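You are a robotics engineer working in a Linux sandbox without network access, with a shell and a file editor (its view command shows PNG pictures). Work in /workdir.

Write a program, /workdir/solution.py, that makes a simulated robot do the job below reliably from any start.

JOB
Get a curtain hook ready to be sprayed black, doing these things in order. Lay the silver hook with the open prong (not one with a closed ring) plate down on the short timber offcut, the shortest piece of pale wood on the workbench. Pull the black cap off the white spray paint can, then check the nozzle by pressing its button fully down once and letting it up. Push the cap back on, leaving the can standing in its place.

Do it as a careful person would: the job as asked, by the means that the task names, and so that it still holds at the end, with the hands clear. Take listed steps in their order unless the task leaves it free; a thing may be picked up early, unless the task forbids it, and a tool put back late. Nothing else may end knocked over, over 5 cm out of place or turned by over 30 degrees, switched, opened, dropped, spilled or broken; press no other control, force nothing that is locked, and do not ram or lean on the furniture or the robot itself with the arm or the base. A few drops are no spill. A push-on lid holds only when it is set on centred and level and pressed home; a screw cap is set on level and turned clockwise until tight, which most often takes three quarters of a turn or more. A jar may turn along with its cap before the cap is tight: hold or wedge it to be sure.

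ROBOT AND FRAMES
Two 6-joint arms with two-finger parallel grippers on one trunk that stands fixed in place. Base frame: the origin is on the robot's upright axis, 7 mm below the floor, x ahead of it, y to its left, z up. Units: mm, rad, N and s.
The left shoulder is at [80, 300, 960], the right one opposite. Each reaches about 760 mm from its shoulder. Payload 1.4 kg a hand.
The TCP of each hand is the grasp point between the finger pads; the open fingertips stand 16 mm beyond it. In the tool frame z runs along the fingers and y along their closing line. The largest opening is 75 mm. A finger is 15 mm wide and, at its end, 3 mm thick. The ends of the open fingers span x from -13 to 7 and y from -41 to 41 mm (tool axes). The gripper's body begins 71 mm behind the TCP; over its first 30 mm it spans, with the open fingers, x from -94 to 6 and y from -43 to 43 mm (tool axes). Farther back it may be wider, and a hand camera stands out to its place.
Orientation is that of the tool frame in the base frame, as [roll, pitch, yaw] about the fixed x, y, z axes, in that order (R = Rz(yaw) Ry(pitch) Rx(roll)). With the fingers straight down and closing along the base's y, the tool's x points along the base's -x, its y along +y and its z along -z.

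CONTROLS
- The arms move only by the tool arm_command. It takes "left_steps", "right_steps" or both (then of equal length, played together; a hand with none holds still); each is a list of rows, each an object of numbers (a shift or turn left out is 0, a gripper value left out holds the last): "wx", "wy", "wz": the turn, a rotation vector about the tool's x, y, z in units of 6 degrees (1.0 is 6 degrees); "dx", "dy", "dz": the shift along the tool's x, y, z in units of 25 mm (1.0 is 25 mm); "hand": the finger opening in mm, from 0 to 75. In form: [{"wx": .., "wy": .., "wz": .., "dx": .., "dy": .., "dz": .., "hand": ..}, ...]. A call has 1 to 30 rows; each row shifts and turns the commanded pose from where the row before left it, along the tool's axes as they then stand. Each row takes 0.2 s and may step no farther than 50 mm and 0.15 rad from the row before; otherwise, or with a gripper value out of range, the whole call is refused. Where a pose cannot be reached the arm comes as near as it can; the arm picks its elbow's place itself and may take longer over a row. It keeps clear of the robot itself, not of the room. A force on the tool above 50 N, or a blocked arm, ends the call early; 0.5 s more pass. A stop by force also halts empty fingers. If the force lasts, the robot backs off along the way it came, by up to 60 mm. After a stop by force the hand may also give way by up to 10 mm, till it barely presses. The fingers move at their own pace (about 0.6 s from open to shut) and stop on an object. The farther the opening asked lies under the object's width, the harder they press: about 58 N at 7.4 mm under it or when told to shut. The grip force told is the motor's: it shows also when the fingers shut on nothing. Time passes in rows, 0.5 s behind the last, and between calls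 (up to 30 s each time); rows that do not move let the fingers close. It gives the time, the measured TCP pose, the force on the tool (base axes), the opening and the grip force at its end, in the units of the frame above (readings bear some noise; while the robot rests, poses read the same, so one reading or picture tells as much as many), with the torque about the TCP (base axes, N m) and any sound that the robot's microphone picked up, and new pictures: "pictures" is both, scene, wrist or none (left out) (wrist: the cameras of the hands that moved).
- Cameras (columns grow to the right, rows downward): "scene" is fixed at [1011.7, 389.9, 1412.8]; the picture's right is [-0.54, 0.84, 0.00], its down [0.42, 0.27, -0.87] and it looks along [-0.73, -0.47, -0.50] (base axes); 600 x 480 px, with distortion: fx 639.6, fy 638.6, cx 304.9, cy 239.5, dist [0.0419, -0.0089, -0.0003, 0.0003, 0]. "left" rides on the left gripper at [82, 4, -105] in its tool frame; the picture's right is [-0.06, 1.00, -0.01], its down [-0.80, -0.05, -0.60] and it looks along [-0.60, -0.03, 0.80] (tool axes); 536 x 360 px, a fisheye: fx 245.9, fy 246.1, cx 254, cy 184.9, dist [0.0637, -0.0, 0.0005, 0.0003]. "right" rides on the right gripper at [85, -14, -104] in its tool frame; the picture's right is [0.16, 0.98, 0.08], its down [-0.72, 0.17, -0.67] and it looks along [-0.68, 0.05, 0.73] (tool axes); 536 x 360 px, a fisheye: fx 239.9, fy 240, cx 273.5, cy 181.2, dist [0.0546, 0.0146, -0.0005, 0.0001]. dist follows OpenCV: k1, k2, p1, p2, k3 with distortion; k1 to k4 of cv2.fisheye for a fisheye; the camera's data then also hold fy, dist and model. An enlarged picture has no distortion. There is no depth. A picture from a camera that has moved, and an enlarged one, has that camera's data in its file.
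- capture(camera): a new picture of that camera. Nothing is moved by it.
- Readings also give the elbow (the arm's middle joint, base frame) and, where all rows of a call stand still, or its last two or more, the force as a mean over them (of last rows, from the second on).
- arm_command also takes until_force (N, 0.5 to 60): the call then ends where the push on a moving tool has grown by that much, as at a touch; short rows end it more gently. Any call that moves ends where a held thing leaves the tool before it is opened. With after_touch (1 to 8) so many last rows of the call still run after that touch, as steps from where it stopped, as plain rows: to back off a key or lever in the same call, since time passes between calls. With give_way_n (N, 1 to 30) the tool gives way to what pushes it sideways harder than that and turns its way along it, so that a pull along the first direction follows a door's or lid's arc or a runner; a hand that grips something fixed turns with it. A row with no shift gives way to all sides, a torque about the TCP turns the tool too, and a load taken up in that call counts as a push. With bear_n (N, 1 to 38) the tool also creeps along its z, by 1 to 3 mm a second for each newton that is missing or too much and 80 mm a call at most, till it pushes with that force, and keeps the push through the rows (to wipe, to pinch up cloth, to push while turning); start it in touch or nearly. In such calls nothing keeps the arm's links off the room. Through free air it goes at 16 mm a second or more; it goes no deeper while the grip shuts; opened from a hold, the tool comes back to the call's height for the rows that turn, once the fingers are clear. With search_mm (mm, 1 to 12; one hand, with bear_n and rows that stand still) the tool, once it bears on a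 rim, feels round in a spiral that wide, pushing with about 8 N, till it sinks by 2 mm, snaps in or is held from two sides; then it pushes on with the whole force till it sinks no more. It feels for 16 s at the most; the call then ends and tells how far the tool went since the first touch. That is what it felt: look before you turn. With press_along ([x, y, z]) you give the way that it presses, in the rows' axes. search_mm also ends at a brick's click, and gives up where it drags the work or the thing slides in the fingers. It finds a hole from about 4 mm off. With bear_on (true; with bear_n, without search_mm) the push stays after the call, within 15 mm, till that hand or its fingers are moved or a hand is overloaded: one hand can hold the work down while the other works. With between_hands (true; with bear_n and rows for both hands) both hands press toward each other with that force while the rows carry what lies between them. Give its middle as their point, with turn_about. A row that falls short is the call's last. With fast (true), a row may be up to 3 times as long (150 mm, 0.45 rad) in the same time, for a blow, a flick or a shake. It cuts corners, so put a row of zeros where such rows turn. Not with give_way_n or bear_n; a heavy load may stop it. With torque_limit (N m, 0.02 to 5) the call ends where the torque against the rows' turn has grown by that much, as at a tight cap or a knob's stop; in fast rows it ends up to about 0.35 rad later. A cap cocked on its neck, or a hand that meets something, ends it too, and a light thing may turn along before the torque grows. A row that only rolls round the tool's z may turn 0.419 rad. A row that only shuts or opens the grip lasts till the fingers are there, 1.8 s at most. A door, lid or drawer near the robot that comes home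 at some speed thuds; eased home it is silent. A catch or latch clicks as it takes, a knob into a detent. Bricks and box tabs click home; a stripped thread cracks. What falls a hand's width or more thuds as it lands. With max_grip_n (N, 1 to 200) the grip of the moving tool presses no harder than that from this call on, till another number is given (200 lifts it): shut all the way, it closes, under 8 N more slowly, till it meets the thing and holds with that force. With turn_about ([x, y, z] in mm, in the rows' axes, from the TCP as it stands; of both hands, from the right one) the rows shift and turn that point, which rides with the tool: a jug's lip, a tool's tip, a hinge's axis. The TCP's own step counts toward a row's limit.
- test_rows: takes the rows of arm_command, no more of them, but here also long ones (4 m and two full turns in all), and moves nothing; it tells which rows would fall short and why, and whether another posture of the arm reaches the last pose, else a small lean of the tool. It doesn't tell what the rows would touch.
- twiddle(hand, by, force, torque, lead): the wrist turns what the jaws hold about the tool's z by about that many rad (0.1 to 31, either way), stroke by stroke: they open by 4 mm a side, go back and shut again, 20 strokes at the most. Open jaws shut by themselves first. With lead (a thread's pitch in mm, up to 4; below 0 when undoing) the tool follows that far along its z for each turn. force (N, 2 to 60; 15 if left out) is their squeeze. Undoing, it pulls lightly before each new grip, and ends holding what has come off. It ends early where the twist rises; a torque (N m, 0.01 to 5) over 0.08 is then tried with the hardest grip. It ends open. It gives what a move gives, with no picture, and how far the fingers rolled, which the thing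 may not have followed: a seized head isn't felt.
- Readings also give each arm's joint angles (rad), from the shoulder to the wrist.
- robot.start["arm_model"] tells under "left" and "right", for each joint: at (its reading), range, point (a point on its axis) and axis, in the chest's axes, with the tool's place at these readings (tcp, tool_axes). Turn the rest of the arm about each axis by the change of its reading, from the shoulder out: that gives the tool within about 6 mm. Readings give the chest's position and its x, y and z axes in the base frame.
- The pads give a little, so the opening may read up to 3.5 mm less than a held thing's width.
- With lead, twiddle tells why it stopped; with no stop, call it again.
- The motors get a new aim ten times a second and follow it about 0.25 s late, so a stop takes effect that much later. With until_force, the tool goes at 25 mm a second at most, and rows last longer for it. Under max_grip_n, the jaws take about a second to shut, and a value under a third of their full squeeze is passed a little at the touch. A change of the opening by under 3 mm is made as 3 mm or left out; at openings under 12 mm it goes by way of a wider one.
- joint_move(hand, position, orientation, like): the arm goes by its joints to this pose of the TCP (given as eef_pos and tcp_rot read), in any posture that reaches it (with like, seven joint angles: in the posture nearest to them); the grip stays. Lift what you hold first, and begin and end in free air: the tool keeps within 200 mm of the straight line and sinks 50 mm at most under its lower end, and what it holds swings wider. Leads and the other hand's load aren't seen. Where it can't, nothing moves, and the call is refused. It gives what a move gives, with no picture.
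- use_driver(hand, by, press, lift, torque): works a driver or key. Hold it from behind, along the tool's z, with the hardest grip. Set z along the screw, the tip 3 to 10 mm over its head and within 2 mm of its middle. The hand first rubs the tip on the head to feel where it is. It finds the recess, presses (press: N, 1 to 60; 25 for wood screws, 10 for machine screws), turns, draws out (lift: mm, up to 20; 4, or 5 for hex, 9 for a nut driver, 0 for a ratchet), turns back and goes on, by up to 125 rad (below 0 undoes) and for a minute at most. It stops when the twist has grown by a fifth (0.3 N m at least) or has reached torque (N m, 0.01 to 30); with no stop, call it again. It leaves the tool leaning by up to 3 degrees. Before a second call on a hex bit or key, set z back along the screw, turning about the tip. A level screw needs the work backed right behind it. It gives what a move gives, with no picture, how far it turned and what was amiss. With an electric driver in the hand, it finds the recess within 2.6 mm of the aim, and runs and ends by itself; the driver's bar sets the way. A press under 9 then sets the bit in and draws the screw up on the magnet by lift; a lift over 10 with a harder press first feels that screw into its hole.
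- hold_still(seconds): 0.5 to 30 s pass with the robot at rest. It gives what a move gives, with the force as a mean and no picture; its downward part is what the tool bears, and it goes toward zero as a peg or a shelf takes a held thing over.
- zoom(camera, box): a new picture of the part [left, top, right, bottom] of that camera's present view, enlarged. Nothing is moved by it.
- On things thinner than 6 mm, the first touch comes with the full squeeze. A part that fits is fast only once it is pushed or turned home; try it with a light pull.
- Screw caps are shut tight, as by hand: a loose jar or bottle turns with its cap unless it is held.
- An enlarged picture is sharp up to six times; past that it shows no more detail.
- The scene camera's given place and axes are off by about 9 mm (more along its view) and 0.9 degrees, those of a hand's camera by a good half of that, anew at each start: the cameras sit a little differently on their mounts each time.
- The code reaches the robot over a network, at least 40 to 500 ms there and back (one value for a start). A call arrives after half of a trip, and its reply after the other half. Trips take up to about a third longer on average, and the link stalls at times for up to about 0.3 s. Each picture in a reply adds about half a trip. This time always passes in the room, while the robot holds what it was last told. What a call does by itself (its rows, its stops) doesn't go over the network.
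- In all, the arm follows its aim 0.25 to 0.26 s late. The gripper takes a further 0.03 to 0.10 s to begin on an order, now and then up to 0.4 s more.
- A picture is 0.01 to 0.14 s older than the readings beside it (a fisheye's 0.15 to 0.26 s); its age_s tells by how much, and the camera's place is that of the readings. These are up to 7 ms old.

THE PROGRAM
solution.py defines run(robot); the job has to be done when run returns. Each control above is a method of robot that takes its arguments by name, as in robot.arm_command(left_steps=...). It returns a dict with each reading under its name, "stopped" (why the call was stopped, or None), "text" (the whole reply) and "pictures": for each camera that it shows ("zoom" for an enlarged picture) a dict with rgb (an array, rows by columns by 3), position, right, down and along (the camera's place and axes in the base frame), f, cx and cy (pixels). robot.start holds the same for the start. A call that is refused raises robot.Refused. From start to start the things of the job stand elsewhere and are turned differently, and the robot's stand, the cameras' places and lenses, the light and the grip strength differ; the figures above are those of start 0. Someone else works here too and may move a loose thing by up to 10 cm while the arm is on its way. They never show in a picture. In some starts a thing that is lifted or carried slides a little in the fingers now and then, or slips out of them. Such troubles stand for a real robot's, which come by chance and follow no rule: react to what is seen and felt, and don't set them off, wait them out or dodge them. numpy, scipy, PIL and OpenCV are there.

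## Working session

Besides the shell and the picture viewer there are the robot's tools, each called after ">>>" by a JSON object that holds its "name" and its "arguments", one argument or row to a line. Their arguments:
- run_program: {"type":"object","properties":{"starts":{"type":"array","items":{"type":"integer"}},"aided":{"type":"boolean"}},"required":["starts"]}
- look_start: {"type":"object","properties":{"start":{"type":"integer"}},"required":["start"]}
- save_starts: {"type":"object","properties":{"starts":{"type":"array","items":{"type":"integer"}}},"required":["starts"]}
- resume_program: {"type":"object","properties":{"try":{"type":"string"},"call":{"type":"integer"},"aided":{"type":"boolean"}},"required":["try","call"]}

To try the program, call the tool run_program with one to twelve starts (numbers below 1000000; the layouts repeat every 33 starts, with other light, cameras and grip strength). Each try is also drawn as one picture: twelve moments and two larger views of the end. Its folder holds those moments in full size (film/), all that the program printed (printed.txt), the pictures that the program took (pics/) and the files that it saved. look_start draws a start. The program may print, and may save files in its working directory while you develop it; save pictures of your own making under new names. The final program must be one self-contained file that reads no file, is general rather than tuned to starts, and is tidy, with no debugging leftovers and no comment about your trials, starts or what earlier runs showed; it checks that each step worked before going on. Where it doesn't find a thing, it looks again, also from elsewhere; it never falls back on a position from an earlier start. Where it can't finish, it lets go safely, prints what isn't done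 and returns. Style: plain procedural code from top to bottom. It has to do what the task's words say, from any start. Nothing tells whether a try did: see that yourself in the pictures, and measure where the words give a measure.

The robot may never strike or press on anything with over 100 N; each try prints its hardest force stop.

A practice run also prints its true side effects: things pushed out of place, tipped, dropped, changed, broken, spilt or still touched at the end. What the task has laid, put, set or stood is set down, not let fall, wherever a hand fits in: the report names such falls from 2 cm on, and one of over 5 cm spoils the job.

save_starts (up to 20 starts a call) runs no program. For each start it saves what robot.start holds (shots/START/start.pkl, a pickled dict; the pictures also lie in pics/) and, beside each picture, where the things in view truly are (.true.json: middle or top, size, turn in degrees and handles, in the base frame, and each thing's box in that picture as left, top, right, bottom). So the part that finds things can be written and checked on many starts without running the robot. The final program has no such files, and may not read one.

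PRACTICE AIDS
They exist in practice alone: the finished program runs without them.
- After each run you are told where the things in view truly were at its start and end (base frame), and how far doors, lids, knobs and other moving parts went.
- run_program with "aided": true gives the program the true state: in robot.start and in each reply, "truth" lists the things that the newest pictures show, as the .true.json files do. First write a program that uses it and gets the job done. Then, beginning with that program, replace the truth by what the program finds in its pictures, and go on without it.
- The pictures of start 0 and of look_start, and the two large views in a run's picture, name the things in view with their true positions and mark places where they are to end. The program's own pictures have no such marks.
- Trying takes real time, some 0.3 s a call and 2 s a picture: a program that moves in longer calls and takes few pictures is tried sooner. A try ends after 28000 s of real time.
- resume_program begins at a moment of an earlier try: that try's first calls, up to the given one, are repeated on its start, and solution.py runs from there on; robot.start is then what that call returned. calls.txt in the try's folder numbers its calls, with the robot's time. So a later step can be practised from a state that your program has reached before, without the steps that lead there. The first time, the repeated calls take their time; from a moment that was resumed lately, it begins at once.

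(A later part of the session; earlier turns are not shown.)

```bash
cd /workdir && cat src/90_job.py
```

```text
# ---------------------------------------------------------------- handling

def option(goal, way, cost=0.0, gap=75, **more):
    """A goal pose, reached in a straight line from goal + way with the fingers so far apart."""
    poses = [shifted(goal, share * way) for share in np.linspace(0, 1, int(np.linalg.norm(way) / 40) + 2)]
    return Record(goal=goal, way=way, cost=cost, gap=gap, poses=poses, **more)


def close_in(job, arm, thing, choice, turn=0.0, least=0.5):
    """Bring the tool to the choice's goal, which goes with the thing, looking anew after each step."""
    travel(job, arm, shifted(choice.goal, choice.way))
    local, length = np.linalg.inv(levelled(thing.pose)) @ choice.goal, np.linalg.norm(choice.way)
    for doubt, rest in ((7, min(length, 75)), (2.5, min(0.6 * length, 45)), (2, min(0.25 * length, 20)), (2, 0)):
        thing.pose = levelled(thing.pose)
        pose = see(job, arm, thing, [doubt, doubt, doubt / 2, 0.5, 0.5, turn], least)
        goal = frame(apply(pose, local[:3, 3]), (levelled(pose) @ local)[:3, :3])
        move(job, arm, shifted(goal, rest * unit(choice.way)), 12, 1.5)
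    see(job, arm, thing, [2, 2, 1, 0.3, 0.3, turn], least)
    if np.linalg.norm(difference(goal, tool_pose(arm))[:3]) > 7:
        raise Trouble(f"the {arm.name} hand does not get to the {thing.name}")
    choice.goal = levelled(thing.pose) @ local
    return goal


def take(job, arm, thing, width, force=200):
    arm.opening, arm.width, arm.held, arm.hold = round(arm.gap), width, thing, np.linalg.inv(tool_pose(arm)) @ thing.pose
    grip(job, arm, 0, force)
    if not grips(arm):
        raise Trouble(f"the fingers missed the {thing.name}")
    arm.hold = np.linalg.inv(tool_pose(arm)) @ thing.pose


def let_go(job, arm, way):
    grip(job, arm, min(arm.opening, 75))
    arm.held, arm.carrying, arm.away = None, False, shifted(tool_pose(arm), way)
    move(job, arm, arm.away, 12)
    arm.adrift = True


def lift(job, arm, goal):
    arm.carrying, arm.away = True, goal
    move(job, arm, goal, 12, 3)
    see(job, arm, arm.held, arm.held.play)


def set_down(job, arm, goal):
    """Lower the held thing till it rests on something."""
    move(job, arm, shifted(goal, 10 * UP), 12, 2.5)
    for depth in (3, 8, 13, 18):
        move(job, arm, shifted(goal, -depth * UP), 8)
        if not grips(arm):
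            break
        if tool_pose(arm)[2, 3] > goal[2, 3] - depth + 4.5:
            move(job, arm, shifted(tool_pose(arm), -UP), 8)
            arm.held.pose = tool_pose(arm) @ arm.hold
            return
    raise Trouble(f"the {arm.held.name} does not come to rest")


def upright_at(arm, point, way, cost):
    """Ways to bring the held thing upright to a point."""
    turn = bearing(arm, point) - heading_of(np.linalg.inv(arm.hold))
    return [option(flat_pose(*point, np.radians(turn + aside)) @ np.linalg.inv(arm.hold), way, cost + abs(aside) / 15)
            for aside in range(-45, 46, 15)]


def put_aside(job, arm):
    """Stand the held thing on a bare spot of the bench."""
    thing, places = arm.held, []
    level = job.bench - CAP_SINK * (thing is job.cap)
    for x, y, free in job.spots[job.spots[:, 2] > 48]:
        distance = np.linalg.norm([x, y] - tool_pose(arm)[:2, 3])
        if distance < 420 and arm.side * y > -100:
            way = 140 * UP - 30 * spokes(np.radians(bearing(arm, [x, y])))
            places += upright_at(arm, [x, y, level], way, max(85 - free, 0) / 3 + distance / 50)[::3]
    place = rank_choices(room_around(job, arm), arm, places)[0]
    tell("park", place)  #DBG
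    spot = (place.goal @ arm.hold)[:3, 3]
    travel(job, arm, shifted(place.goal, place.way))
    move(job, arm, shifted(place.goal, 0.25 * place.way))
    with suppress(Trouble):
        see(job, arm, thing, thing.play)
    set_down(job, arm, flat_pose(*spot, yaw_of(tool_pose(arm) @ arm.hold)) @ np.linalg.inv(arm.hold))
    let_go(job, arm, place.way)


# ---------------------------------------------------------------- the hook

def hook_grasps():
    """Grasps of the prong in the hook's own axes: by its flat sides, or across its bend.

    With a skewed grasp the fingers turn the hook square as they shut."""
    grasps = []
    for dip, heading, skew in grid((80, 70, 62, 55, 50, 45, 38), (0, 90, 180, 270), (0, -15, 15, -30, 30)).reshape(-1, 3):
        axes, across = aim(heading + skew, dip), bool(heading % 180)
        place = [PRONG_BEND, 0, 28] if across else np.array([PRONG_BEND, 0, 41]) + 6 * axes[:, 2] + 4 * axes[:, 0]
        grasps.append(Record(local=frame(place, axes), square=frame(place, aim(heading, dip)),
                             cost=4 * across + abs(dip - 68) / 6 + abs(skew) / 1.5,
                             width=2 * PRONG_RADIUS + across * 2 * PRONG_BEND, opening=60 if across else 36 + abs(skew) / 2))
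    return grasps


def hook_places(job, hold, gap):
    """Ways to set the hook on the offcut: well inside its edges, and toward the end away from the can."""
    places = []
    for along in (-35, 0, 35):
        for yaw in np.radians(range(0, 360, 20)):
            local = flat_pose(along, 0, OFFCUT[2], yaw)
            hook = levelled(job.offcut.pose) @ local
            near = max(230 - np.linalg.norm(hook[:2, 3] - job.can.pose[:2, 3]), 0)
            cost = 0.5 * max(overhang(job, hook) + 20, 0) + abs(along) / 20 + near / 8
            places.append(option(hook @ np.linalg.inv(hold), 45 * UP, cost, gap, local=local))
    return places


def choose_pick(job):
    """The best of the clear grasps from which the hook can also be set on the offcut."""
    arm, hook, picks, plans = job.left, job.hook, [], []
    for grasp in hook_grasps():
        goal = levelled(hook.pose) @ grasp.local
        picks.append(option(goal, 30 * (UP - goal[:3, 2]), grasp.cost, grasp.opening, grasp=grasp))
    room = room_around(job, arm, hook, job.offcut)
    for pick in rank_choices(room_around(job, arm, hook), arm, picks):
        with suppress(Trouble):
            pick.cost += rank_choices(room, arm, hook_places(job, np.linalg.inv(pick.grasp.square), pick.gap))[0].cost
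            plans.append(pick)
        if len(plans) == 6:
            break
    if not plans:
        raise Trouble("the hook cannot be brought to the offcut")
    return min(plans, key=lambda pick: pick.cost)


def pick_hook(job):
    arm, hook, pick = job.left, job.hook, choose_pick(job)
    tell("pick", pick)  #DBG
    grip(job, arm, pick.gap)
    close_in(job, arm, hook, pick, 2)
    hook.pose = hook.pose @ pick.grasp.local @ np.linalg.inv(pick.grasp.square)
    take(job, arm, hook, pick.grasp.width)
    lift(job, arm, shifted(tool_pose(arm), pick.way))


def place_hook(job):
    arm, hook = job.left, job.hook
    place = rank_choices(room_around(job, arm, job.offcut), arm, hook_places(job, arm.hold, arm.opening))[0]
    tell("place", place)  #DBG
    travel(job, arm, shifted(place.goal, place.way))
    see(job, arm, hook, hook.play)
    see(job, arm, job.offcut, [6, 6, 3, 0.5, 0.5, 2])
    set_down(job, arm, levelled(job.offcut.pose) @ place.local @ np.linalg.inv(arm.hold))
    let_go(job, arm, 30 * (UP - tool_pose(arm)[:3, 2]))
    see(job, arm, hook, [4, 4, 2, 1, 1, 4])


def hook_is_laid(job):
    if job.hook.pose is None or job.offcut.pose is None or job.left.held is job.hook:
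        return False
    height = job.hook.pose[2, 3] - job.offcut.pose[2, 3] - OFFCUT[2]
    return abs(height) < 10 and tilt_of(job.hook.pose) < 6 and overhang(job, job.hook.pose) < 0


# ---------------------------------------------------------------- the can

def beside(base, heading, dip, height, short=0.0):
    """A grasp of an upright round thing, with the TCP so many mm short of its axis."""
    return frame(base[:3, 3] + UP * height - short * spokes(np.radians(heading)), aim(heading, dip))


def cap_grasps(cap, lift):
    """Grasps of the upright cap, the steeper the better, from which it can be lifted."""
    grasps = [option(beside(cap, heading, dip, CAP_GRASP), lift * UP - 55 * aim(heading, dip)[:, 2], abs(dip - 65) / 5)
              for heading in range(-90, 91, 10) for dip in (30, 35, 40, 45, 50, 55, 60, 70)]
    for grasp in grasps:
        grasp.poses.append(shifted(grasp.goal, CAP_LIFT * UP))
    return grasps


def overlap(hold, grasp):
    """A cost for hands whose headings are so alike that one hides the cap from the other."""
    return max(85 - heading_of(grasp) + heading_of(hold), 0) ** 2 / 60


def choose_hold(job):
    """A hold of the can for the left hand that leaves the right hand room at its top."""
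    arm, can, room = job.left, levelled(job.can.pose), room_around(job, job.left, job.right, job.can)
    holds = [option(beside(can, heading, dip, height, 7), 40 * UP - 60 * spokes(np.radians(heading)))
             for heading in range(-100, 11, 10) for dip in (5, 10) for height in (96, 104, 112, 120)]
    for hold in holds:
        hold.poses.append(shifted(hold.poses[-1], 80 * UP))
    if job.sealed:
        for hold in holds:
            hold.poses += [shifted(pose, job.home - can[:3, 3]) for pose in hold.poses]
        return rank_choices(room, arm, holds)[0]
    grasps = rank_choices(room, job.right, cap_grasps(shifted(can, CAP_SEAT * UP), 0))[:60]
    return min(rank_choices(room, arm, holds), key=lambda hold: hold.cost + min(
        grasp.cost + 2 * crowding(gap_between(hold.bodies[0], grasp.bodies[0])) + overlap(hold.goal, grasp.goal)
        for grasp in grasps))


def hold_can(job):
    arm, hold = job.left, choose_hold(job)
    tell("hold", hold)  #DBG
    travel(job, job.right, lookout(job.right))
    grip(job, arm, 75)
    travel(job, arm, shifted(hold.goal, hold.way + 80 * UP))
    before = job.can.pose[:3, 3]
    hold.goal = shifted(hold.goal, see(job, arm, job.can, [7, 7, 4, 0.5, 0.5, 0], 0.4)[:3, 3] - before)
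    close_in(job, arm, job.can, hold)
    take(job, arm, job.can, 2 * CAN_RADIUS)


def carry_can(job, shift):
    """Take the can's weight, carry it just above the bench and hand the weight back."""
    arm, start = job.left, tool_pose(job.left)
    for force in np.arange(2, 16, 0.75):
        bear(job, (arm, force * UP))
        trace(job, arm, "weigh %.1f" % force)  #DBG
        if tool_pose(arm)[2, 3] > start[2, 3] + 3 + force / 2:
            break
    print("weighed", force)  #DBG
    move(job, arm, shifted(start, 15 * UP), 6, 3)
    move(job, arm, shifted(start, shift + 15 * UP), 10, 3)
    move(job, arm, shifted(start, shift), 5)
    bear(job, (arm, 0 * UP))
    trace(job, arm, "down")  #DBG
    see(job, arm, job.can, [3, 3, 3, 2, 2, 0], 0.4)


def bring_can_near(job):
    """If the can stands too far off to be pressed steeply, move it to a nearer bare spot for the time being."""
    arm, place, axis = job.left, job.can.pose[:3, 3], job.right.points[0, :2]
    if np.linalg.norm(place[:2] - axis) < PRESS_REACH + 20:
        return
    choices = []
    for x, y, free in job.spots[job.spots[:, 2] > 38]:
        shift = np.array([x - place[0], y - place[1], 0])
        if np.linalg.norm([x, y] - axis) < PRESS_REACH and np.linalg.norm(shift) < 220:
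            choices.append(option(shifted(tool_pose(arm), shift), -shift, np.linalg.norm(shift) / 8 + max(55 - free, 0) / 3))
    try:
        shift = -rank_choices(room_around(job, arm), arm, choices)[0].way
    except Trouble:
        return
    print("shift can", shift)  #DBG
    job.home = place if job.home is None else job.home
    carry_can(job, shift)


def take_seated_cap(job):
    arm, grasps = job.right, cap_grasps(shifted(job.can.pose, CAP_SEAT * UP), 0)
    for grasp in grasps if job.left.held else ():
        grasp.cost += overlap(tool_pose(job.left), grasp.goal)
    grasp = rank_choices(room_around(job, arm, job.can), arm, grasps)[0]
    tell("pull", grasp)  #DBG
    grip(job, arm, 75)
    close_in(job, arm, job.can, grasp)
    job.cap.pose, job.cap.outline = job.can.pose @ frame(CAP_SEAT * UP), held_cap_outline
    take(job, arm, job.cap, 2 * CAP_RADIUS)


def release_can(job):
    let_go(job, job.left, 40 * UP - 60 * spokes(np.radians(heading_of(tool_pose(job.left)))))


def pull_cap(job):
    left, right = job.left, job.right
    hold_can(job)
    bring_can_near(job)
    take_seated_cap(job)
    seated, holding, most = tool_pose(right), tool_pose(left), firmest(left)
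    for force in np.arange(3, most + 9, 1.5):
        bear(job, (left, -min(force + 1, most) * UP), (right, force * (UP - 0.1 * unit(seated[:3, 2] * [1, 1, 0]))))
        trace(job, left, "pull %.1f" % force); trace(job, right, "pull")  #DBG
        if "pop" in job.heard or (tool_pose(right) - seated - tool_pose(left) + holding)[2, 3] > 30:
            break
    else:
        raise Trouble("the cap does not come off")
    print("popped at", force, job.heard, "most %.0f" % most)  #DBG
    dress_can(job.can, False)
    right.push = np.zeros(6)
    lift(job, right, shifted(seated, CAP_LIFT * UP))
    bear(job, (left, 0 * UP))
    see(job, right, job.can, [2, 2, 2, 0.5, 0.5, 0], 0.4)


def park_cap(job):
    put_aside(job, job.right)
    job.cap.outline = parked_cap_outline
    see(job, job.right, job.cap, [3, 3, 2, 1, 1, 0])
    if job.left.held:
        release_can(job)


def put_can_back(job):
    hold_can(job)
    carry_can(job, (job.home - job.can.pose[:3, 3]) * [1, 1, 0])
    job.home = None
    release_can(job)


def watch_button(job, can):
    """How far the button is down, and where the fingertips are from the middle of its top (NaN if unseen)."""
    view = look_at(job, job.right, apply(can, job.can.middle), job.can.radius)
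    can, marks = fit_pose([view], neck_outline, can, [3, 3, 3, 0.7, 0.7, 0])
    button, more = fit_pose([view], button_outline, shifted(can, -2 * UP), [0.2, 0.2, 2, 0, 0, 0])
    snap(job, "neck", [view], neck_outline, can, marks); snap(job, "button", [view], button_outline, button, more)  #DBG
    if min(share_found(marks), share_found(more)) < 0.4:
        return np.nan, np.full(3, np.nan)
    tip = apply(np.linalg.inv(button) @ tool_pose(job.right), FINGERTIP) - BUTTON_TOP * UP
    print(" travel %.1f" % (can[2, 3] - button[2, 3]), "tip", tip, job.right.force, tr(job)[1], tr(job)[0][:1], job.reply.get("heard"))  #DBG
    return can[2, 3] - button[2, 3], tip


def touch_button(job):
    """Rest the shut fingertips lightly on the middle of the button."""
    travel(job, job.left, lookout(job.left))
    arm, top = job.right, job.can.pose[:3, 3] + BUTTON_TOP * UP
    slants = [(aim(bearing(arm, top) + aside, dip), abs(dip - 75) + abs(aside) / 3)
              for aside in range(-30, 31, 15) for dip in range(27, 78, 3)]
    touches = [option(frame(top + 8 * UP - axes @ FINGERTIP, axes), -22 * axes[:, 2], cost, 0) for axes, cost in slants]
    touch = rank_choices(room_around(job, arm, job.can), arm, touches)[0]
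    tell("press", touch)  #DBG
    grip(job, arm, 0)
    for _ in range(4):
        over = close_in(job, arm, job.can, touch)
        move(job, arm, shifted(over, -13 * UP), 5)
        bear(job, (arm, -3 * UP))
        tip = watch_button(job, job.can.pose)[1]
        if np.linalg.norm(tip[:2]) < 3 and abs(tip[2]) < 2:
            return shifted(over, 10 * UP + touch.way)
        bear(job, (arm, 0 * UP))
        move(job, arm, shifted(over, touch.way), 12)
    raise Trouble("the fingertips do not settle on the button")


def press_button(job):
    """Press harder, step by step, till the button is seen to be fully down, and one step more; then let it up."""
    arm, away, down = job.right, touch_button(job), False
    under_hand, most = np.linalg.inv(tool_pose(arm)) @ shifted(job.can.pose, 3 * UP), firmest(arm)
    for force in np.r_[np.arange(20, most - 1, 4), most]:
        bear(job, (arm, -force * UP))
        if down:
            break
        depth, tip = watch_button(job, tool_pose(arm) @ under_hand)
        print("  at %.0f of %.0f N" % (force, most))  #DBG
        if np.linalg.norm(tip) > BUTTON_RADIUS + 2 or arm.force[2] < 0.4 * force:
            raise Trouble("the fingertips slid off the button")
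        job.tested = down = depth > BUTTON_TRAVEL - 0.7
    print("pressed %.1f at %.0f of %.0f" % (depth, force, most))  #DBG
    job.tested = True
    bear(job, (arm, 0 * UP))
    move(job, arm, away, 12)
    if not (down and watch_button(job, job.can.pose)[0] < 1.5):
        print("The button was pressed, but it was not seen to go fully down and up again.")


def pick_cap(job):
    arm, cap = job.right, job.cap
    grasps = cap_grasps(cap.pose, 90)
    seat = apply(job.can.pose, CAP_SEAT * UP)
    for grasp in grasps:
        over = reach(arm, beside(frame(seat), bearing(arm, seat), dip_of(grasp.goal), CAP_GRASP + CAP_LIFT))
        grasp.cost += 100 if over is None else strain(over)
    grasp = rank_choices(room_around(job, arm, cap), arm, grasps)[0]
    tell("pick cap", grasp)  #DBG
    grip(job, arm, 75)
    close_in(job, arm, cap, grasp)
    take(job, arm, cap, 2 * CAP_RADIUS, 28)
    cap.outline = held_cap_outline
    lift(job, arm, shifted(tool_pose(arm), grasp.way))


def set_cap_on(job):
    """Lower the cap over the button, centred and level, till it rests on the can."""
    arm, can, cap = job.right, job.can, job.cap
    places = upright_at(arm, apply(can.pose, CAP_SEAT * UP), CAP_LIFT * UP, 0)
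    place = rank_choices(room_around(job, arm, can), arm, places)[0]
    tell("refit", place)  #DBG
    travel(job, arm, shifted(place.goal, place.way))
    for doubt, height in ((5, 42), (2, 26), (2, 13), (2, 6), (2, 0)):
        see(job, arm, cap, [3, 3, 3, doubt, doubt, 0])
        see(job, arm, can, [doubt, doubt, doubt, 0.3, 0.3, 0], 0.3)
        print("   rel", cap.pose[:3, 3] - apply(can.pose, CAP_SEAT * UP), tr(job))  #DBG
        goal = frame(apply(can.pose, (CAP_SEAT + height) * UP), turn_between(cap.pose[:3, 2], UP) @ cap.pose[:3, :3])
        move(job, arm, goal @ np.linalg.inv(arm.hold), 10, 1.2 if height else None)
    grip(job, arm, 0)


def push_cap_on(job):
    arm = job.right
    travel(job, job.left, lookout(job.left))
    if arm.held:
        set_cap_on(job)
    else:
        take_seated_cap(job)
    for force in np.arange(3, min(1.6 * firmest(arm), 50), 3):
        press_down(job, arm, force)
        trace(job, arm, "push %d" % force)  #DBG
        if "snap" in job.heard:
            break
    else:
        raise Trouble("the cap does not snap on")
    print("snapped at %.0f of %.0f" % (force, firmest(arm)))  #DBG
    job.cap.pose, job.sealed, arm.carrying = None, True, False
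    dress_can(job.can, True)
    bear(job, (arm, 0 * UP))
    let_go(job, arm, -55 * tool_pose(arm)[:3, 2])
    see(job, arm, job.can, [2, 2, 2, 0.5, 0.5, 0])


# ---------------------------------------------------------------- the whole job

def next_step(job):
    if not hook_is_laid(job):
        return place_hook if job.left.held else pick_hook
    if not job.tested:
        return pull_cap if job.can.capped else park_cap if job.right.held else press_button
    if not (job.sealed and job.can.capped):
        return push_cap_on if job.right.held or job.can.capped else pick_cap
    return None if job.home is None else put_can_back


def back_off(job):
    """Stop pressing, let go of all that is not being carried, and raise both hands."""
    bear(job, *[(arm, 0 * UP) for arm in job.arms])
    for arm in (job.right, job.left):
        if arm.held is job.can:
            release_can(job)
        if arm.held and not (arm.carrying and grips(arm)):
            grip(job, arm, min(arm.opening, 75))
            arm.held, arm.carrying = None, False
        if arm.away is not None:
            away, arm.away = arm.away, None
            move(job, arm, away, 12)
    for arm in sorted(job.arms, key=lambda arm: -tool_pose(arm)[2, 3]):
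        travel(job, arm, lookout(arm), 260)
        if not arm.held:
            grip(job, arm, 75)


def check_loads(job):
    """See how each carried thing sits in the fingers; put down one that cannot be made out, to take it anew."""
    for arm in job.arms:
        if arm.held:
            try:
                see(job, arm, arm.held, arm.held.play)
            except Trouble:
                put_aside(job, arm)
                travel(job, arm, lookout(arm))


def do_job(job):
    if job.calibrated:
        back_off(job)
        check_loads(job)
    find_things(job)
    while next_step(job):
        print("   STEP", next_step(job).__name__)  #DBG
        next_step(job)(job)
    travel(job, job.left, overlook(job.left, job.hook.pose[:3, 3], 10))
    travel(job, job.right, lookout(job.right, 3))
    see(job, job.left, job.offcut, [4, 4, 2, 0.5, 0.5, 2])
    see(job, job.left, job.hook, [4, 4, 2, 1, 1, 3], 0.4)
    see(job, job.right, job.can, [4, 4, 2, 0.5, 0.5, 0])
    if not hook_is_laid(job):
        raise Trouble("the hook does not lie on the offcut")


def give_up(job):
    for action in (back_off, put_loads_down, back_off) if job.calibrated else ():
        with suppress(Trouble, job.robot.Refused):
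            action(job)
    steps = [("laying the hook", hook_is_laid(job)), ("testing the nozzle", job.tested),
             ("pushing the cap on", job.sealed), ("putting the can back", job.home is None)]
    print("Not done:", ", ".join(step for step, done in steps if not done) or "the last check")


def put_loads_down(job):
    for arm in job.arms:
        if arm.held:
            put_aside(job, arm)


def run(robot):
    left, right, things = make_arm(robot.start, "left"), make_arm(robot.start, "right"), make_things()
    job = Record(robot=robot, left=left, right=right, arms=[left, right], things=list(things.values()), **things,
                 calibrated=False, tested=False, sealed=False, home=None)
    dress_can(job.can, True)
    for attempt in range(ATTEMPTS):
        job.aside = 25 * min(attempt, 1) * spokes(2.4 * attempt)
        try:
            do_job(job)
            print("The hook lies on the offcut; the can is tested and capped again.")
            return
        except (Trouble, robot.Refused) as trouble:
            print(f"Trouble: {trouble}.")
    give_up(job)
```

```bash
cd /workdir && cat src/00_head.py src/70_move.py src/80_survey.py
```

```text
"""Lay the open curtain hook on the timber offcut, then uncap, test and recap the spray can."""
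from contextlib import suppress
from types import SimpleNamespace as Record

import cv2
import numpy as np
from scipy import ndimage
from scipy.optimize import least_squares
from scipy.spatial import ConvexHull, cKDTree
from scipy.spatial.distance import cdist
from scipy.spatial.transform import Rotation

UP = np.array([0.0, 0.0, 1.0])

# Slices of a finger from its tip to its root: tool z, lowest tool x, thickness.
FINGER = [(16, -8, 3), (-12, -37, 8), (-35, -58, 16), (-60, -94, 26), (-70, -94, 26)]

# A finger's outline as its camera sees it: tool x, distance from the pad's face, tool z.
FINGER_OUTLINE = [(6, 19.6, -42), (6, 7.15, -11.8), (5.5, 2.7, 15.5), (5.5, 0, 15.5), (-7.2, 0, 15.5),
                  (-37, 2, -14), (-58, 3.85, -35)]
JOINT_OFFSET_SPREAD = np.radians([0.4, 0.35, 0.35, 2, 2, 2])
JOINT_PLAY = np.radians([0.1, 0.07, 0.1, 0.02, 0.03, 0.03])
JOINT_FRICTION = np.array([0.0033, 0.010, 0.0055, 0.0035, 0.0033, 0.003])  # rad by which a joint trails its order
LEAST_TURN = np.array([0.0006, 0.0006, 0.0006, 0.0015, 0.002, 0.004])
JOINT_STIFFNESS = np.array([80e3, 80e3, 80e3, 10e3, 10e3, 10e3])  # N mm / rad
MOST_LEAD = 0.65  # rad by which the order may lead the tool before the arm counts as blocked
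PRESS_REACH = 510.0  # within this distance of its upright axis an arm can press down steeply

# Shapes of the things (mm). Each thing's origin lies in the middle of its underside.
OFFCUT = np.array([200.0, 89.0, 38.0])
PLATE = np.array([80.0, 37.0, 2.5])
HOLE_X, HOLE_Y, HOLE_RADIUS = 31.0, 10.5, 2.7
PRONG_RADIUS, PRONG_BEND, PRONG_RISE, PRONG_END = 2.7, 15.0, 28.0, 18.0
CAN_RADIUS, BAND_LOW, BAND_HIGH, LABEL_TOP = 33.0, 37.0, 62.5, 150.0
DOME_FOOT, DOME_KNEE, DOME_TOP = (30.8, 158.0), (26.5, 167.5), (14.9, 178.8)  # radius, height
BUTTON_RADIUS, BUTTON_FOOT, BUTTON_TOP, BUTTON_TRAVEL = 7.45, 183.6, 194.4, 4.0
CAP_SEAT, CAP_HEIGHT, CAP_RADIUS, CAP_WIDTH = 156.7, 46.7, 32.4, 66.0
CAP_RIM, CAP_KNEE, CAP_TOP = (CAP_RADIUS, 0.0), (31.85, 43.7), (29.7, CAP_HEIGHT)

FINGERTIP = np.array([5.5, 0.0, 15.7])
CAP_SINK = 4.7  # by so much the cap looks lower where it stands on the bench
CAP_GRASP = 33.0  # height of the TCP over the cap's rim
CAP_LIFT = 48.0  # takes the cap clear over the button
GRAIN = 6.0  # radius of the balls that stand for obstacles
ATTEMPTS = 8
BENCH_GUESS, TRAVEL_HEIGHT = 800.0, 1080.0
LOOKOUTS = [(350, 400, 5, 70), (410, 300, 0, 64), (370, 110, -20, 66), (340, 200, -10, 70)]  # x, y, heading, dip


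# ---------------------------------------------------------------- moving

class Trouble(Exception):
    """A step did not work out."""


def rows_through(arm, orders):
    poses = [forward(arm, order)[0] for order in [arm.order] + orders]
    steps = [np.linalg.inv(a) @ b for a, b in zip(poses, poses[1:])]
    return [dict(zip(("dx", "dy", "dz", "wx", "wy", "wz"),
                     np.r_[step[:3, 3] / 25, np.degrees(rotvec(step[:3, :3])) / 6].tolist())) for step in steps]


def send(job, plans, gap=None, **options):
    """Play each (arm, joint orders) plan, one row for each order."""
    steps = {arm.name + "_steps": rows_through(arm, orders) for arm, orders in plans}
    if gap is not None:
        for rows in steps.values():
            rows[0]["hand"] = float(gap)
    reply = job.robot.arm_command(**steps, **options)
    for arm in job.arms:
        take_readings(arm, reply)
    job.heard = reply.get("heard") or ""
    stopped = reply["stopped"] or ("out of reach" if "out of reach" in reply["text"] else None)
    for arm, orders in plans:
        arm.order = orders[-1]
        if stopped:
            arm.order, arm.push, arm.adrift = arm.joints + arm.sag, np.zeros(6), True
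    if stopped: print("STOP", reply["text"][-200:].replace("\n", " | "))  #DBG
    job.reply = reply  #DBG
    if stopped:
        raise Trouble(f"an arm stopped: {stopped}")


def renew_order(job, arm):
    """Rows only say how the order changes, so after a stop or a release it is given anew in full."""
    pose = forward(arm, arm.order)[0]
    take_readings(arm, job.robot.joint_move(
        hand=arm.name, position=pose[:3, 3].tolist(), like=np.insert(arm.order, 2, 0).tolist(),
        orientation=Rotation.from_matrix(pose[:3, :3]).as_euler("xyz").tolist()))
    arm.adrift = False


def easing(length, pace):
    """Shares of a way, one for each row: a soft start and a softer end."""
    time = np.linspace(0, 1, int(1.8 * length / pace) + 5)[1:]
    return 1 - (1 - time) ** 3 * (1 + 3 * time)


def ramp(order, end, rows=1):
    return list(np.linspace(order, end, max(rows, int(abs(end - order).sum() / 0.05) + 1) + 1)[1:])


def follow(job, arm, path):
    """Go through true joint angles. The orders lead each joint by its sag, play and friction."""
    order, orders, ways, last = arm.order - arm.push, [], np.zeros(6), true_joints(arm)
    for joints in path:
        moving = (abs(joints - last) > LEAST_TURN) | ((joints - last) * ways > 0)
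        ways, last = np.where(moving, np.sign(joints - last), ways), np.where(moving, joints, last)
        order = np.where(moving, joints - arm.offset + arm.sag + ways * (JOINT_PLAY + JOINT_FRICTION), order)
        orders.append(np.clip(order + arm.push, arm.limits[:, 0] + 0.01, arm.limits[:, 1] - 0.01))
    orders = ramp(arm.order, orders[0])[:-1] + orders
    for first in range(0, len(orders), 30):
        send(job, [(arm, orders[first:first + 30])])
    return ways


def move(job, arm, pose, pace=20, within=None):
    """Go straight to a pose at up to pace mm a row; if told, close in on it till it is within so many mm."""
    for _ in range(5):
        start, path = tool_pose(arm), [true_joints(arm)]
        change = difference(pose, start)
        for share in easing(max(np.linalg.norm(change[:3]), 330 * np.linalg.norm(change[3:])), pace):
            path.append(inverse(arm, nudged(start, share * change), path[-1], -0.03))
            if path[-1] is None:
                raise Trouble(f"a pose is out of the {arm.name} arm's reach")
        ways = follow(job, arm, path[1:])
        miss = difference(pose, tool_pose(arm))
        trace(job, arm, "move", miss)  #DBG
        if not within:
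            break
        lead = arm.push if arm.push.any() else arm.sag
        lead += 0.3 * abs(ways) * np.clip(arm.order - arm.joints - arm.sag - arm.push - ways * JOINT_FRICTION, -0.03, 0.03)
        if np.linalg.norm(miss * [1, 1, 0.5, 40, 40, 40]) < within:
            break


def raised(arm, joints, height):
    """The posture with the shoulder swung up till the whole hand is above the height."""
    joints, hand = joints.copy(), hand_balls(arm.gap)
    while arm_balls(arm, joints, hand)[:-6, 2].min() < height and joints[1] > -0.9:
        joints[1] -= 0.04
    return joints


def travel(job, arm, pose, lowest=0):
    """Swing by the joints to a pose in free air, over whatever stands in the way."""
    if arm.adrift:
        renew_order(job, arm)
    start, goal = true_joints(arm), reach(arm, pose, 0.02)
    if goal is None:
        raise Trouble(f"a pose is out of the {arm.name} arm's reach")
    room, hand, routes = room_around(job, arm), hand_balls(arm.gap), []
    for height in range(lowest, 330, 32):
        stops = [start, raised(arm, start, job.bench + height), raised(arm, goal, job.bench + height), goal]
        legs = [(a, b, abs(b - a) @ [550, 550, 400, 300, 300, 300]) for a, b in zip(stops, stops[1:]) if (a != b).any()]
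        clear = np.array([clearance(room, arm_balls(arm, joints, hand))
                          for a, b, length in legs for joints in np.linspace(a, b, int(length / 30) + 2)])
        if not legs or clear.min() > min(clear[0], clear[-1], 0) - 3:
            routes.append((crowding(clear - 10).sum() + height / (3 if arm.carrying else 30), legs))
            routes[-1] += (clear.min(initial=99),)  #DBG
    if not routes:
        raise Trouble(f"the {arm.name} arm has no clear way to go")
    legs = min(routes, key=lambda route: route[0])[1]
    print("   travel clear %.0f legs %d" % (min(routes, key=lambda route: route[0])[2], len(legs)))  #DBG
    arm.away = None
    follow(job, arm, [start] + [a + share * (b - a) for a, b, length in legs for share in easing(length, 38)])
    arm.away = pose
    trace(job, arm, "travel", difference(pose, tool_pose(arm)))  #DBG


def grip(job, arm, gap, force=200):
    send(job, [(arm, [arm.order] * 4)], gap, max_grip_n=force)
    trace(job, arm, "grip")  #DBG


def give(arm):
    """How far the joints yield to a newton along x, y and z, at the held thing or else at the fingertips."""
    pose, jacobian, _ = forward(arm, true_joints(arm))
    lever = np.zeros(3) if arm.held else pose[:3, :3] @ FINGERTIP
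    return (jacobian[:3].T + np.cross(jacobian[3:].T, lever)) / JOINT_STIFFNESS[:, None]


def firmest(arm):
    """The most that the arm is to press down with in its posture."""
    return min(MOST_LEAD / np.linalg.norm(forward(arm, true_joints(arm))[1][3:] @ give(arm) @ UP), 42)


def bear(job, *loads):
    """Ramp each (arm, force) load up or down by leading the soft joints, with the pose left as it is."""
    ends = []
    for arm, force in loads:
        push = give(arm) @ force
        ends.append((arm, arm.order + push - arm.push))
        arm.push = push
    rows = max(2, *(len(ramp(arm.order, end)) for arm, end in ends))
    send(job, [(arm, ramp(arm.order, end, rows)) for arm, end in ends])


def press_down(job, arm, force):
    """Press with this force; what goes beyond the firmest steady press is given as a short push."""
    steady = min(force, firmest(arm))
    bear(job, (arm, -steady * UP))
    if force > steady + 1 and not job.heard:
        peak = arm.order - (force - steady) * give(arm) @ UP
        send(job, [(arm, [peak, peak, arm.order])], fast=True)


def look(job, arm):
    return make_view(job.robot.capture(camera=arm.name)["pictures"][arm.name], arm)


def look_at(job, arm, point, radius):
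    """An enlarged picture of a ball in space, or of the whole view if the ball is not in it."""
    point = apply(np.linalg.inv(tool_pose(arm) @ arm.mount), point)
    middle, size = lens(arm.lens, point), np.array(arm.lens.clear.shape[::-1])
    half = max(arm.lens.focal[0] * np.arctan2(radius, np.linalg.norm(point)), 30)
    if (middle < 10).any() or (middle > size - 10).any():
        return look(job, arm)
    box = np.r_[np.maximum(middle - half, 0), np.minimum(middle + half, size)].round().astype(int).tolist()
    return make_view(job.robot.zoom(camera=arm.name, box=box)["pictures"]["zoom"], arm)


# ---------------------------------------------------------------- surveying the bench

def heading_of(pose):
    return np.degrees(np.arctan2(-pose[0, 1], pose[1, 1]))


def dip_of(pose):
    return np.degrees(np.arctan2(-pose[2, 2], -pose[2, 0]))


def lookout(arm, number=0):
    x, y, heading, dip = LOOKOUTS[number]
    return frame([x, arm.side * y, TRAVEL_HEIGHT], aim(arm.side * heading, dip))


def bearing(arm, point):
    return np.degrees(np.arctan2(point[1] - arm.points[0, 1], point[0] - arm.points[0, 0]))


def overlook(arm, point, aside=0):
    """A high pose from which the hand's camera sees the point."""
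    heading, distance = np.clip(bearing(arm, point), -35, 35) + aside, np.linalg.norm((point - arm.points[0])[:2])
    x, y, _ = arm.points[0] + np.clip(distance - 130, 180, 310) * spokes(np.radians(heading))
    return frame([x, y, TRAVEL_HEIGHT], aim(heading, 68))


def calibrate(job):
    """Raise both hands, take pictures from the lookouts and calibrate by them."""
    views, close_ups = [], []
    for arm in job.arms:
        (x, y, z), heading = tool_pose(arm)[:3, 3], heading_of(tool_pose(arm))
        if z < TRAVEL_HEIGHT - 50:
            move(job, arm, frame([x, y, max(z, 950)], aim(heading, 86)))
            views.append(look(job, arm))
            move(job, arm, frame([x, y, TRAVEL_HEIGHT - 20], aim(heading, 60 if x > 450 else 72)))
    for arm in job.arms:
        for number in range(len(LOOKOUTS)):
            move(job, arm, shifted(lookout(arm, number), job.aside), 40)
            views.append(look(job, arm))
            if number % 2 == 0:
                close_ups.append(look_at(job, arm, apply(tool_pose(arm), [0, 0, -5]), 70))
        if not calibrate_mount(arm, [view for view in close_ups + views if view.arm is arm]):
            raise Trouble(f"the {arm.name} camera does not show its fingers")
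    job.bench, job.calibrated = calibrate_arms(job.arms, views, BENCH_GUESS), True
    return views


def survey(job):
    """Pictures of the bench from the lookouts of both hands."""
    views = []
    for arm in job.arms:
        for number in range(len(LOOKOUTS)):
            move(job, arm, shifted(lookout(arm, number), job.aside), 40)
            views.append(unhidden(job, look(job, arm), apply(tool_pose(arm), [0, 0, 400])))
    return views


def hide_behind(view, body, point):
    """Mark as unseen what those balls cover that are nearer than the point."""
    distances = np.linalg.norm(body[:, :3] - view.pose[:3, 3], axis=1)
    near = distances < np.linalg.norm(point - view.pose[:3, 3])
    for pixel, size in zip(project(view, body[near, :3]), view.focal[0] * (body[near, 3] + 2) / distances[near]):
        cv2.circle(view.clear, np.clip(pixel, -9999, 9999).astype(int).tolist(), int(size), 0, -1)


def unhidden(job, view, point, thing=None):
    """The view without what the other arm or the hand's load hides of the thing at the point."""
    arm, other = view.arm, job.arms[1 - view.arm.index]
    hide_behind(view, arm_balls(other, true_joints(other), hand_balls(other.gap), other.held is not thing), point)
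    if arm.held and arm.held is not thing:
        hide_behind(view, balls(apply(tool_pose(arm) @ arm.hold, arm.held.points), GRAIN), point)
    return view


def close_up(job, arm, thing, pose):
    middle = apply(pose, thing.middle)
    return unhidden(job, look_at(job, arm, middle, thing.radius), middle, thing)


def see(job, arm, thing, spread, least=0.5):
    """Look closely at a thing and correct its pose, which is known within the spread (mm and degrees)."""
    if arm.held is thing:
        if not grips(arm):
            raise Trouble(f"the {thing.name} has slipped out of the fingers")
        thing.pose = tool_pose(arm) @ arm.hold
    view = close_up(job, arm, thing, thing.pose)
    pose, marks = fit_pose([view], thing.outline, thing.pose, spread)
    if share_found(marks) < 0.7:
        wider = fit_pose([view], thing.outline, thing.pose, 3 * np.array(spread))
        if share_found(wider[1]) > share_found(marks) + 0.12:
            pose, marks = wider
            print("wider", thing.name)  #DBG
    snap(job, thing.name, [view], thing.outline, pose, marks)  #DBG
    if share_found(marks) < least:
        raise Trouble(f"the {thing.name} is not where it should be")
    thing.pose = pose
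    if arm.held is thing:
        arm.hold = np.linalg.inv(tool_pose(arm)) @ pose
    return pose


def best_fit(views, outline, guesses, spread, least):
    fits = [fit_pose(views, outline, guess, spread) for guess in guesses]
    print("   best_fit", outline.__name__, [int(100 * share_found(marks)) for _, marks in fits])  #DBG
    fits = [(share_found(marks), pose) for pose, marks in fits if share_found(marks) > least]
    return max(fits, key=lambda fit: fit[0])[1] if fits else None


def last_seen(thing):
    return [] if thing.pose is None else [levelled(thing.pose)]


def find_can(job, views):
    """Find the can, and see whether its cap is on."""
    can = job.can
    guesses = find_round_things(views, job.bench, can.outline, 3) + last_seen(can)
    can.pose = best_fit(views, can.outline, guesses, [5, 5, 1, 0.3, 0.3, 0], 0.5)
    if can.pose is None:
        can.pose = best_fit(views, body_outline, guesses, [5, 5, 1, 0.3, 0.3, 0], 0.55)
    if can.pose is not None and job.right.held is not job.cap:
        seat = shifted(can.pose, CAP_SEAT * UP)
        dress_can(can, best_fit(views, cap_outline, [seat], [2, 2, 2, 2, 2, 0], 0.45) is not None)


def find_cap(job, views):
    guesses = find_round_things(views, job.bench - CAP_SINK, parked_cap_outline, 4) + last_seen(job.cap)
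    job.cap.outline = parked_cap_outline
    return best_fit(views, parked_cap_outline, guesses, [5, 5, 1, 0.3, 0.3, 0], 0.55)


def rate_hook(job, view, guess):
    """Fit the hook, and rate how well edges run along both flanks of its prong (0 to 2)."""
    pose, marks = fit_pose([view], hook_outline, guess, [1, 1, 2, 0.5, 0.5, 1])
    flanks = prong_outline(pose, view)[:, None]
    colour = sample(view.log, project(view, flanks[..., :3] + np.linspace(-2, 2.5, 10)[:, None] * flanks[..., 6:9]))
    edges = contrast(colour[:, 3:] - colour[:, :-3], PLAIN).max(1).reshape(2, -1).min(0)
    rating = np.tanh(edges / 0.1).mean() + share_found(marks[:, -len(flanks):])
    snap(job, "prong%d" % (100 * rating), [view], hook_outline, pose, marks)  #DBG
    return rating, pose


def find_hook(job, views):
    """Look closely at each grey plate, and return the pose of the one that carries the open prong."""
    guesses = last_seen(job.hook) + find_rectangles(views, job.bench, PLATE, [-1, 0, 1], 8)
    guesses += [guess for guess in find_rectangles(views, job.bench + OFFCUT[2], PLATE, [-1.3, -0.3, 0.7], 4)
                if overhang(job, guess) < 45]
    for aside in (0, 20, -20):
        best = (1.25, None)
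        for guess in guesses:
            move(job, job.left, shifted(overlook(job.left, guess[:3, 3], aside), job.aside), 40)
            view = close_up(job, job.left, job.hook, guess)
            plate = best_fit([view], plate_outline, [guess], [4, 4, 2, 0.3, 0.3, 4], 0.55)
            for turn in (0, np.pi) if plate is not None else ():
                best = max(best, rate_hook(job, view, plate @ flat_pose(0, 0, 0, turn)), key=lambda rated: rated[0])
            if best[0] > 1.5:
                break
        if best[1] is not None:
            return best[1]
    return None


def overhang(job, hook):
    """How far the hook's plate juts out over the offcut's edges; below zero if it lies within them."""
    corners = apply(np.linalg.inv(job.offcut.pose) @ hook, grid([-0.5, 0.5], [-0.5, 0.5], [0]).reshape(-1, 3) * PLATE)
    return (abs(corners) - OFFCUT / 2)[:, :2].max()


def note_clutter(job, views):
    """Map the other things on the bench as columns of points."""
    points = map_clutter(views, job.bench)
    for thing in (job.offcut, job.hook, job.can, job.cap):
        if thing.pose is not None:
            points = points[cKDTree(apply(thing.pose, thing.points)).query(points)[0] > 35]
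    tall = points[points[:, 2] > job.bench + 215]
    tops = np.unique(np.round(np.r_[points + 5 * UP, tall - [25, 0, 0]] / 10), axis=0) * 10
    columns = (tops[:, None] - np.outer(range(0, 310, 10), UP)).reshape(-1, 3)
    job.clutter = np.unique(columns[columns[:, 2] > job.bench], axis=0)
    edges, job.spots = map_bench(views, job.bench)
    job.edges = edges[edges[:, 0] < -0.97]


def find_things(job):
    """Find all things of the job that are not in a hand, and what stands around them."""
    views = survey(job) if job.calibrated else calibrate(job)
    keep_views(job, views)  #DBG
    job.offcut.pose = best_fit(views, offcut_outline, find_rectangles(views, job.bench, OFFCUT, [1, 1, 1], 2),
                               [5, 5, 1, 0.3, 0.3, 3], 0.5)
    find_can(job, views)
    if not job.left.held and job.offcut.pose is not None:
        job.hook.pose = find_hook(job, views)
    if not job.right.held:
        job.cap.pose = None if job.can.capped else find_cap(job, views)
    note_clutter(job, views)
    for thing in [job.offcut, job.hook, job.can] + [job.cap] * (not job.can.capped):
        if thing.pose is None:
            raise Trouble(f"the {thing.name} is not to be seen")
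    travel(job, job.right, lookout(job.right))
```

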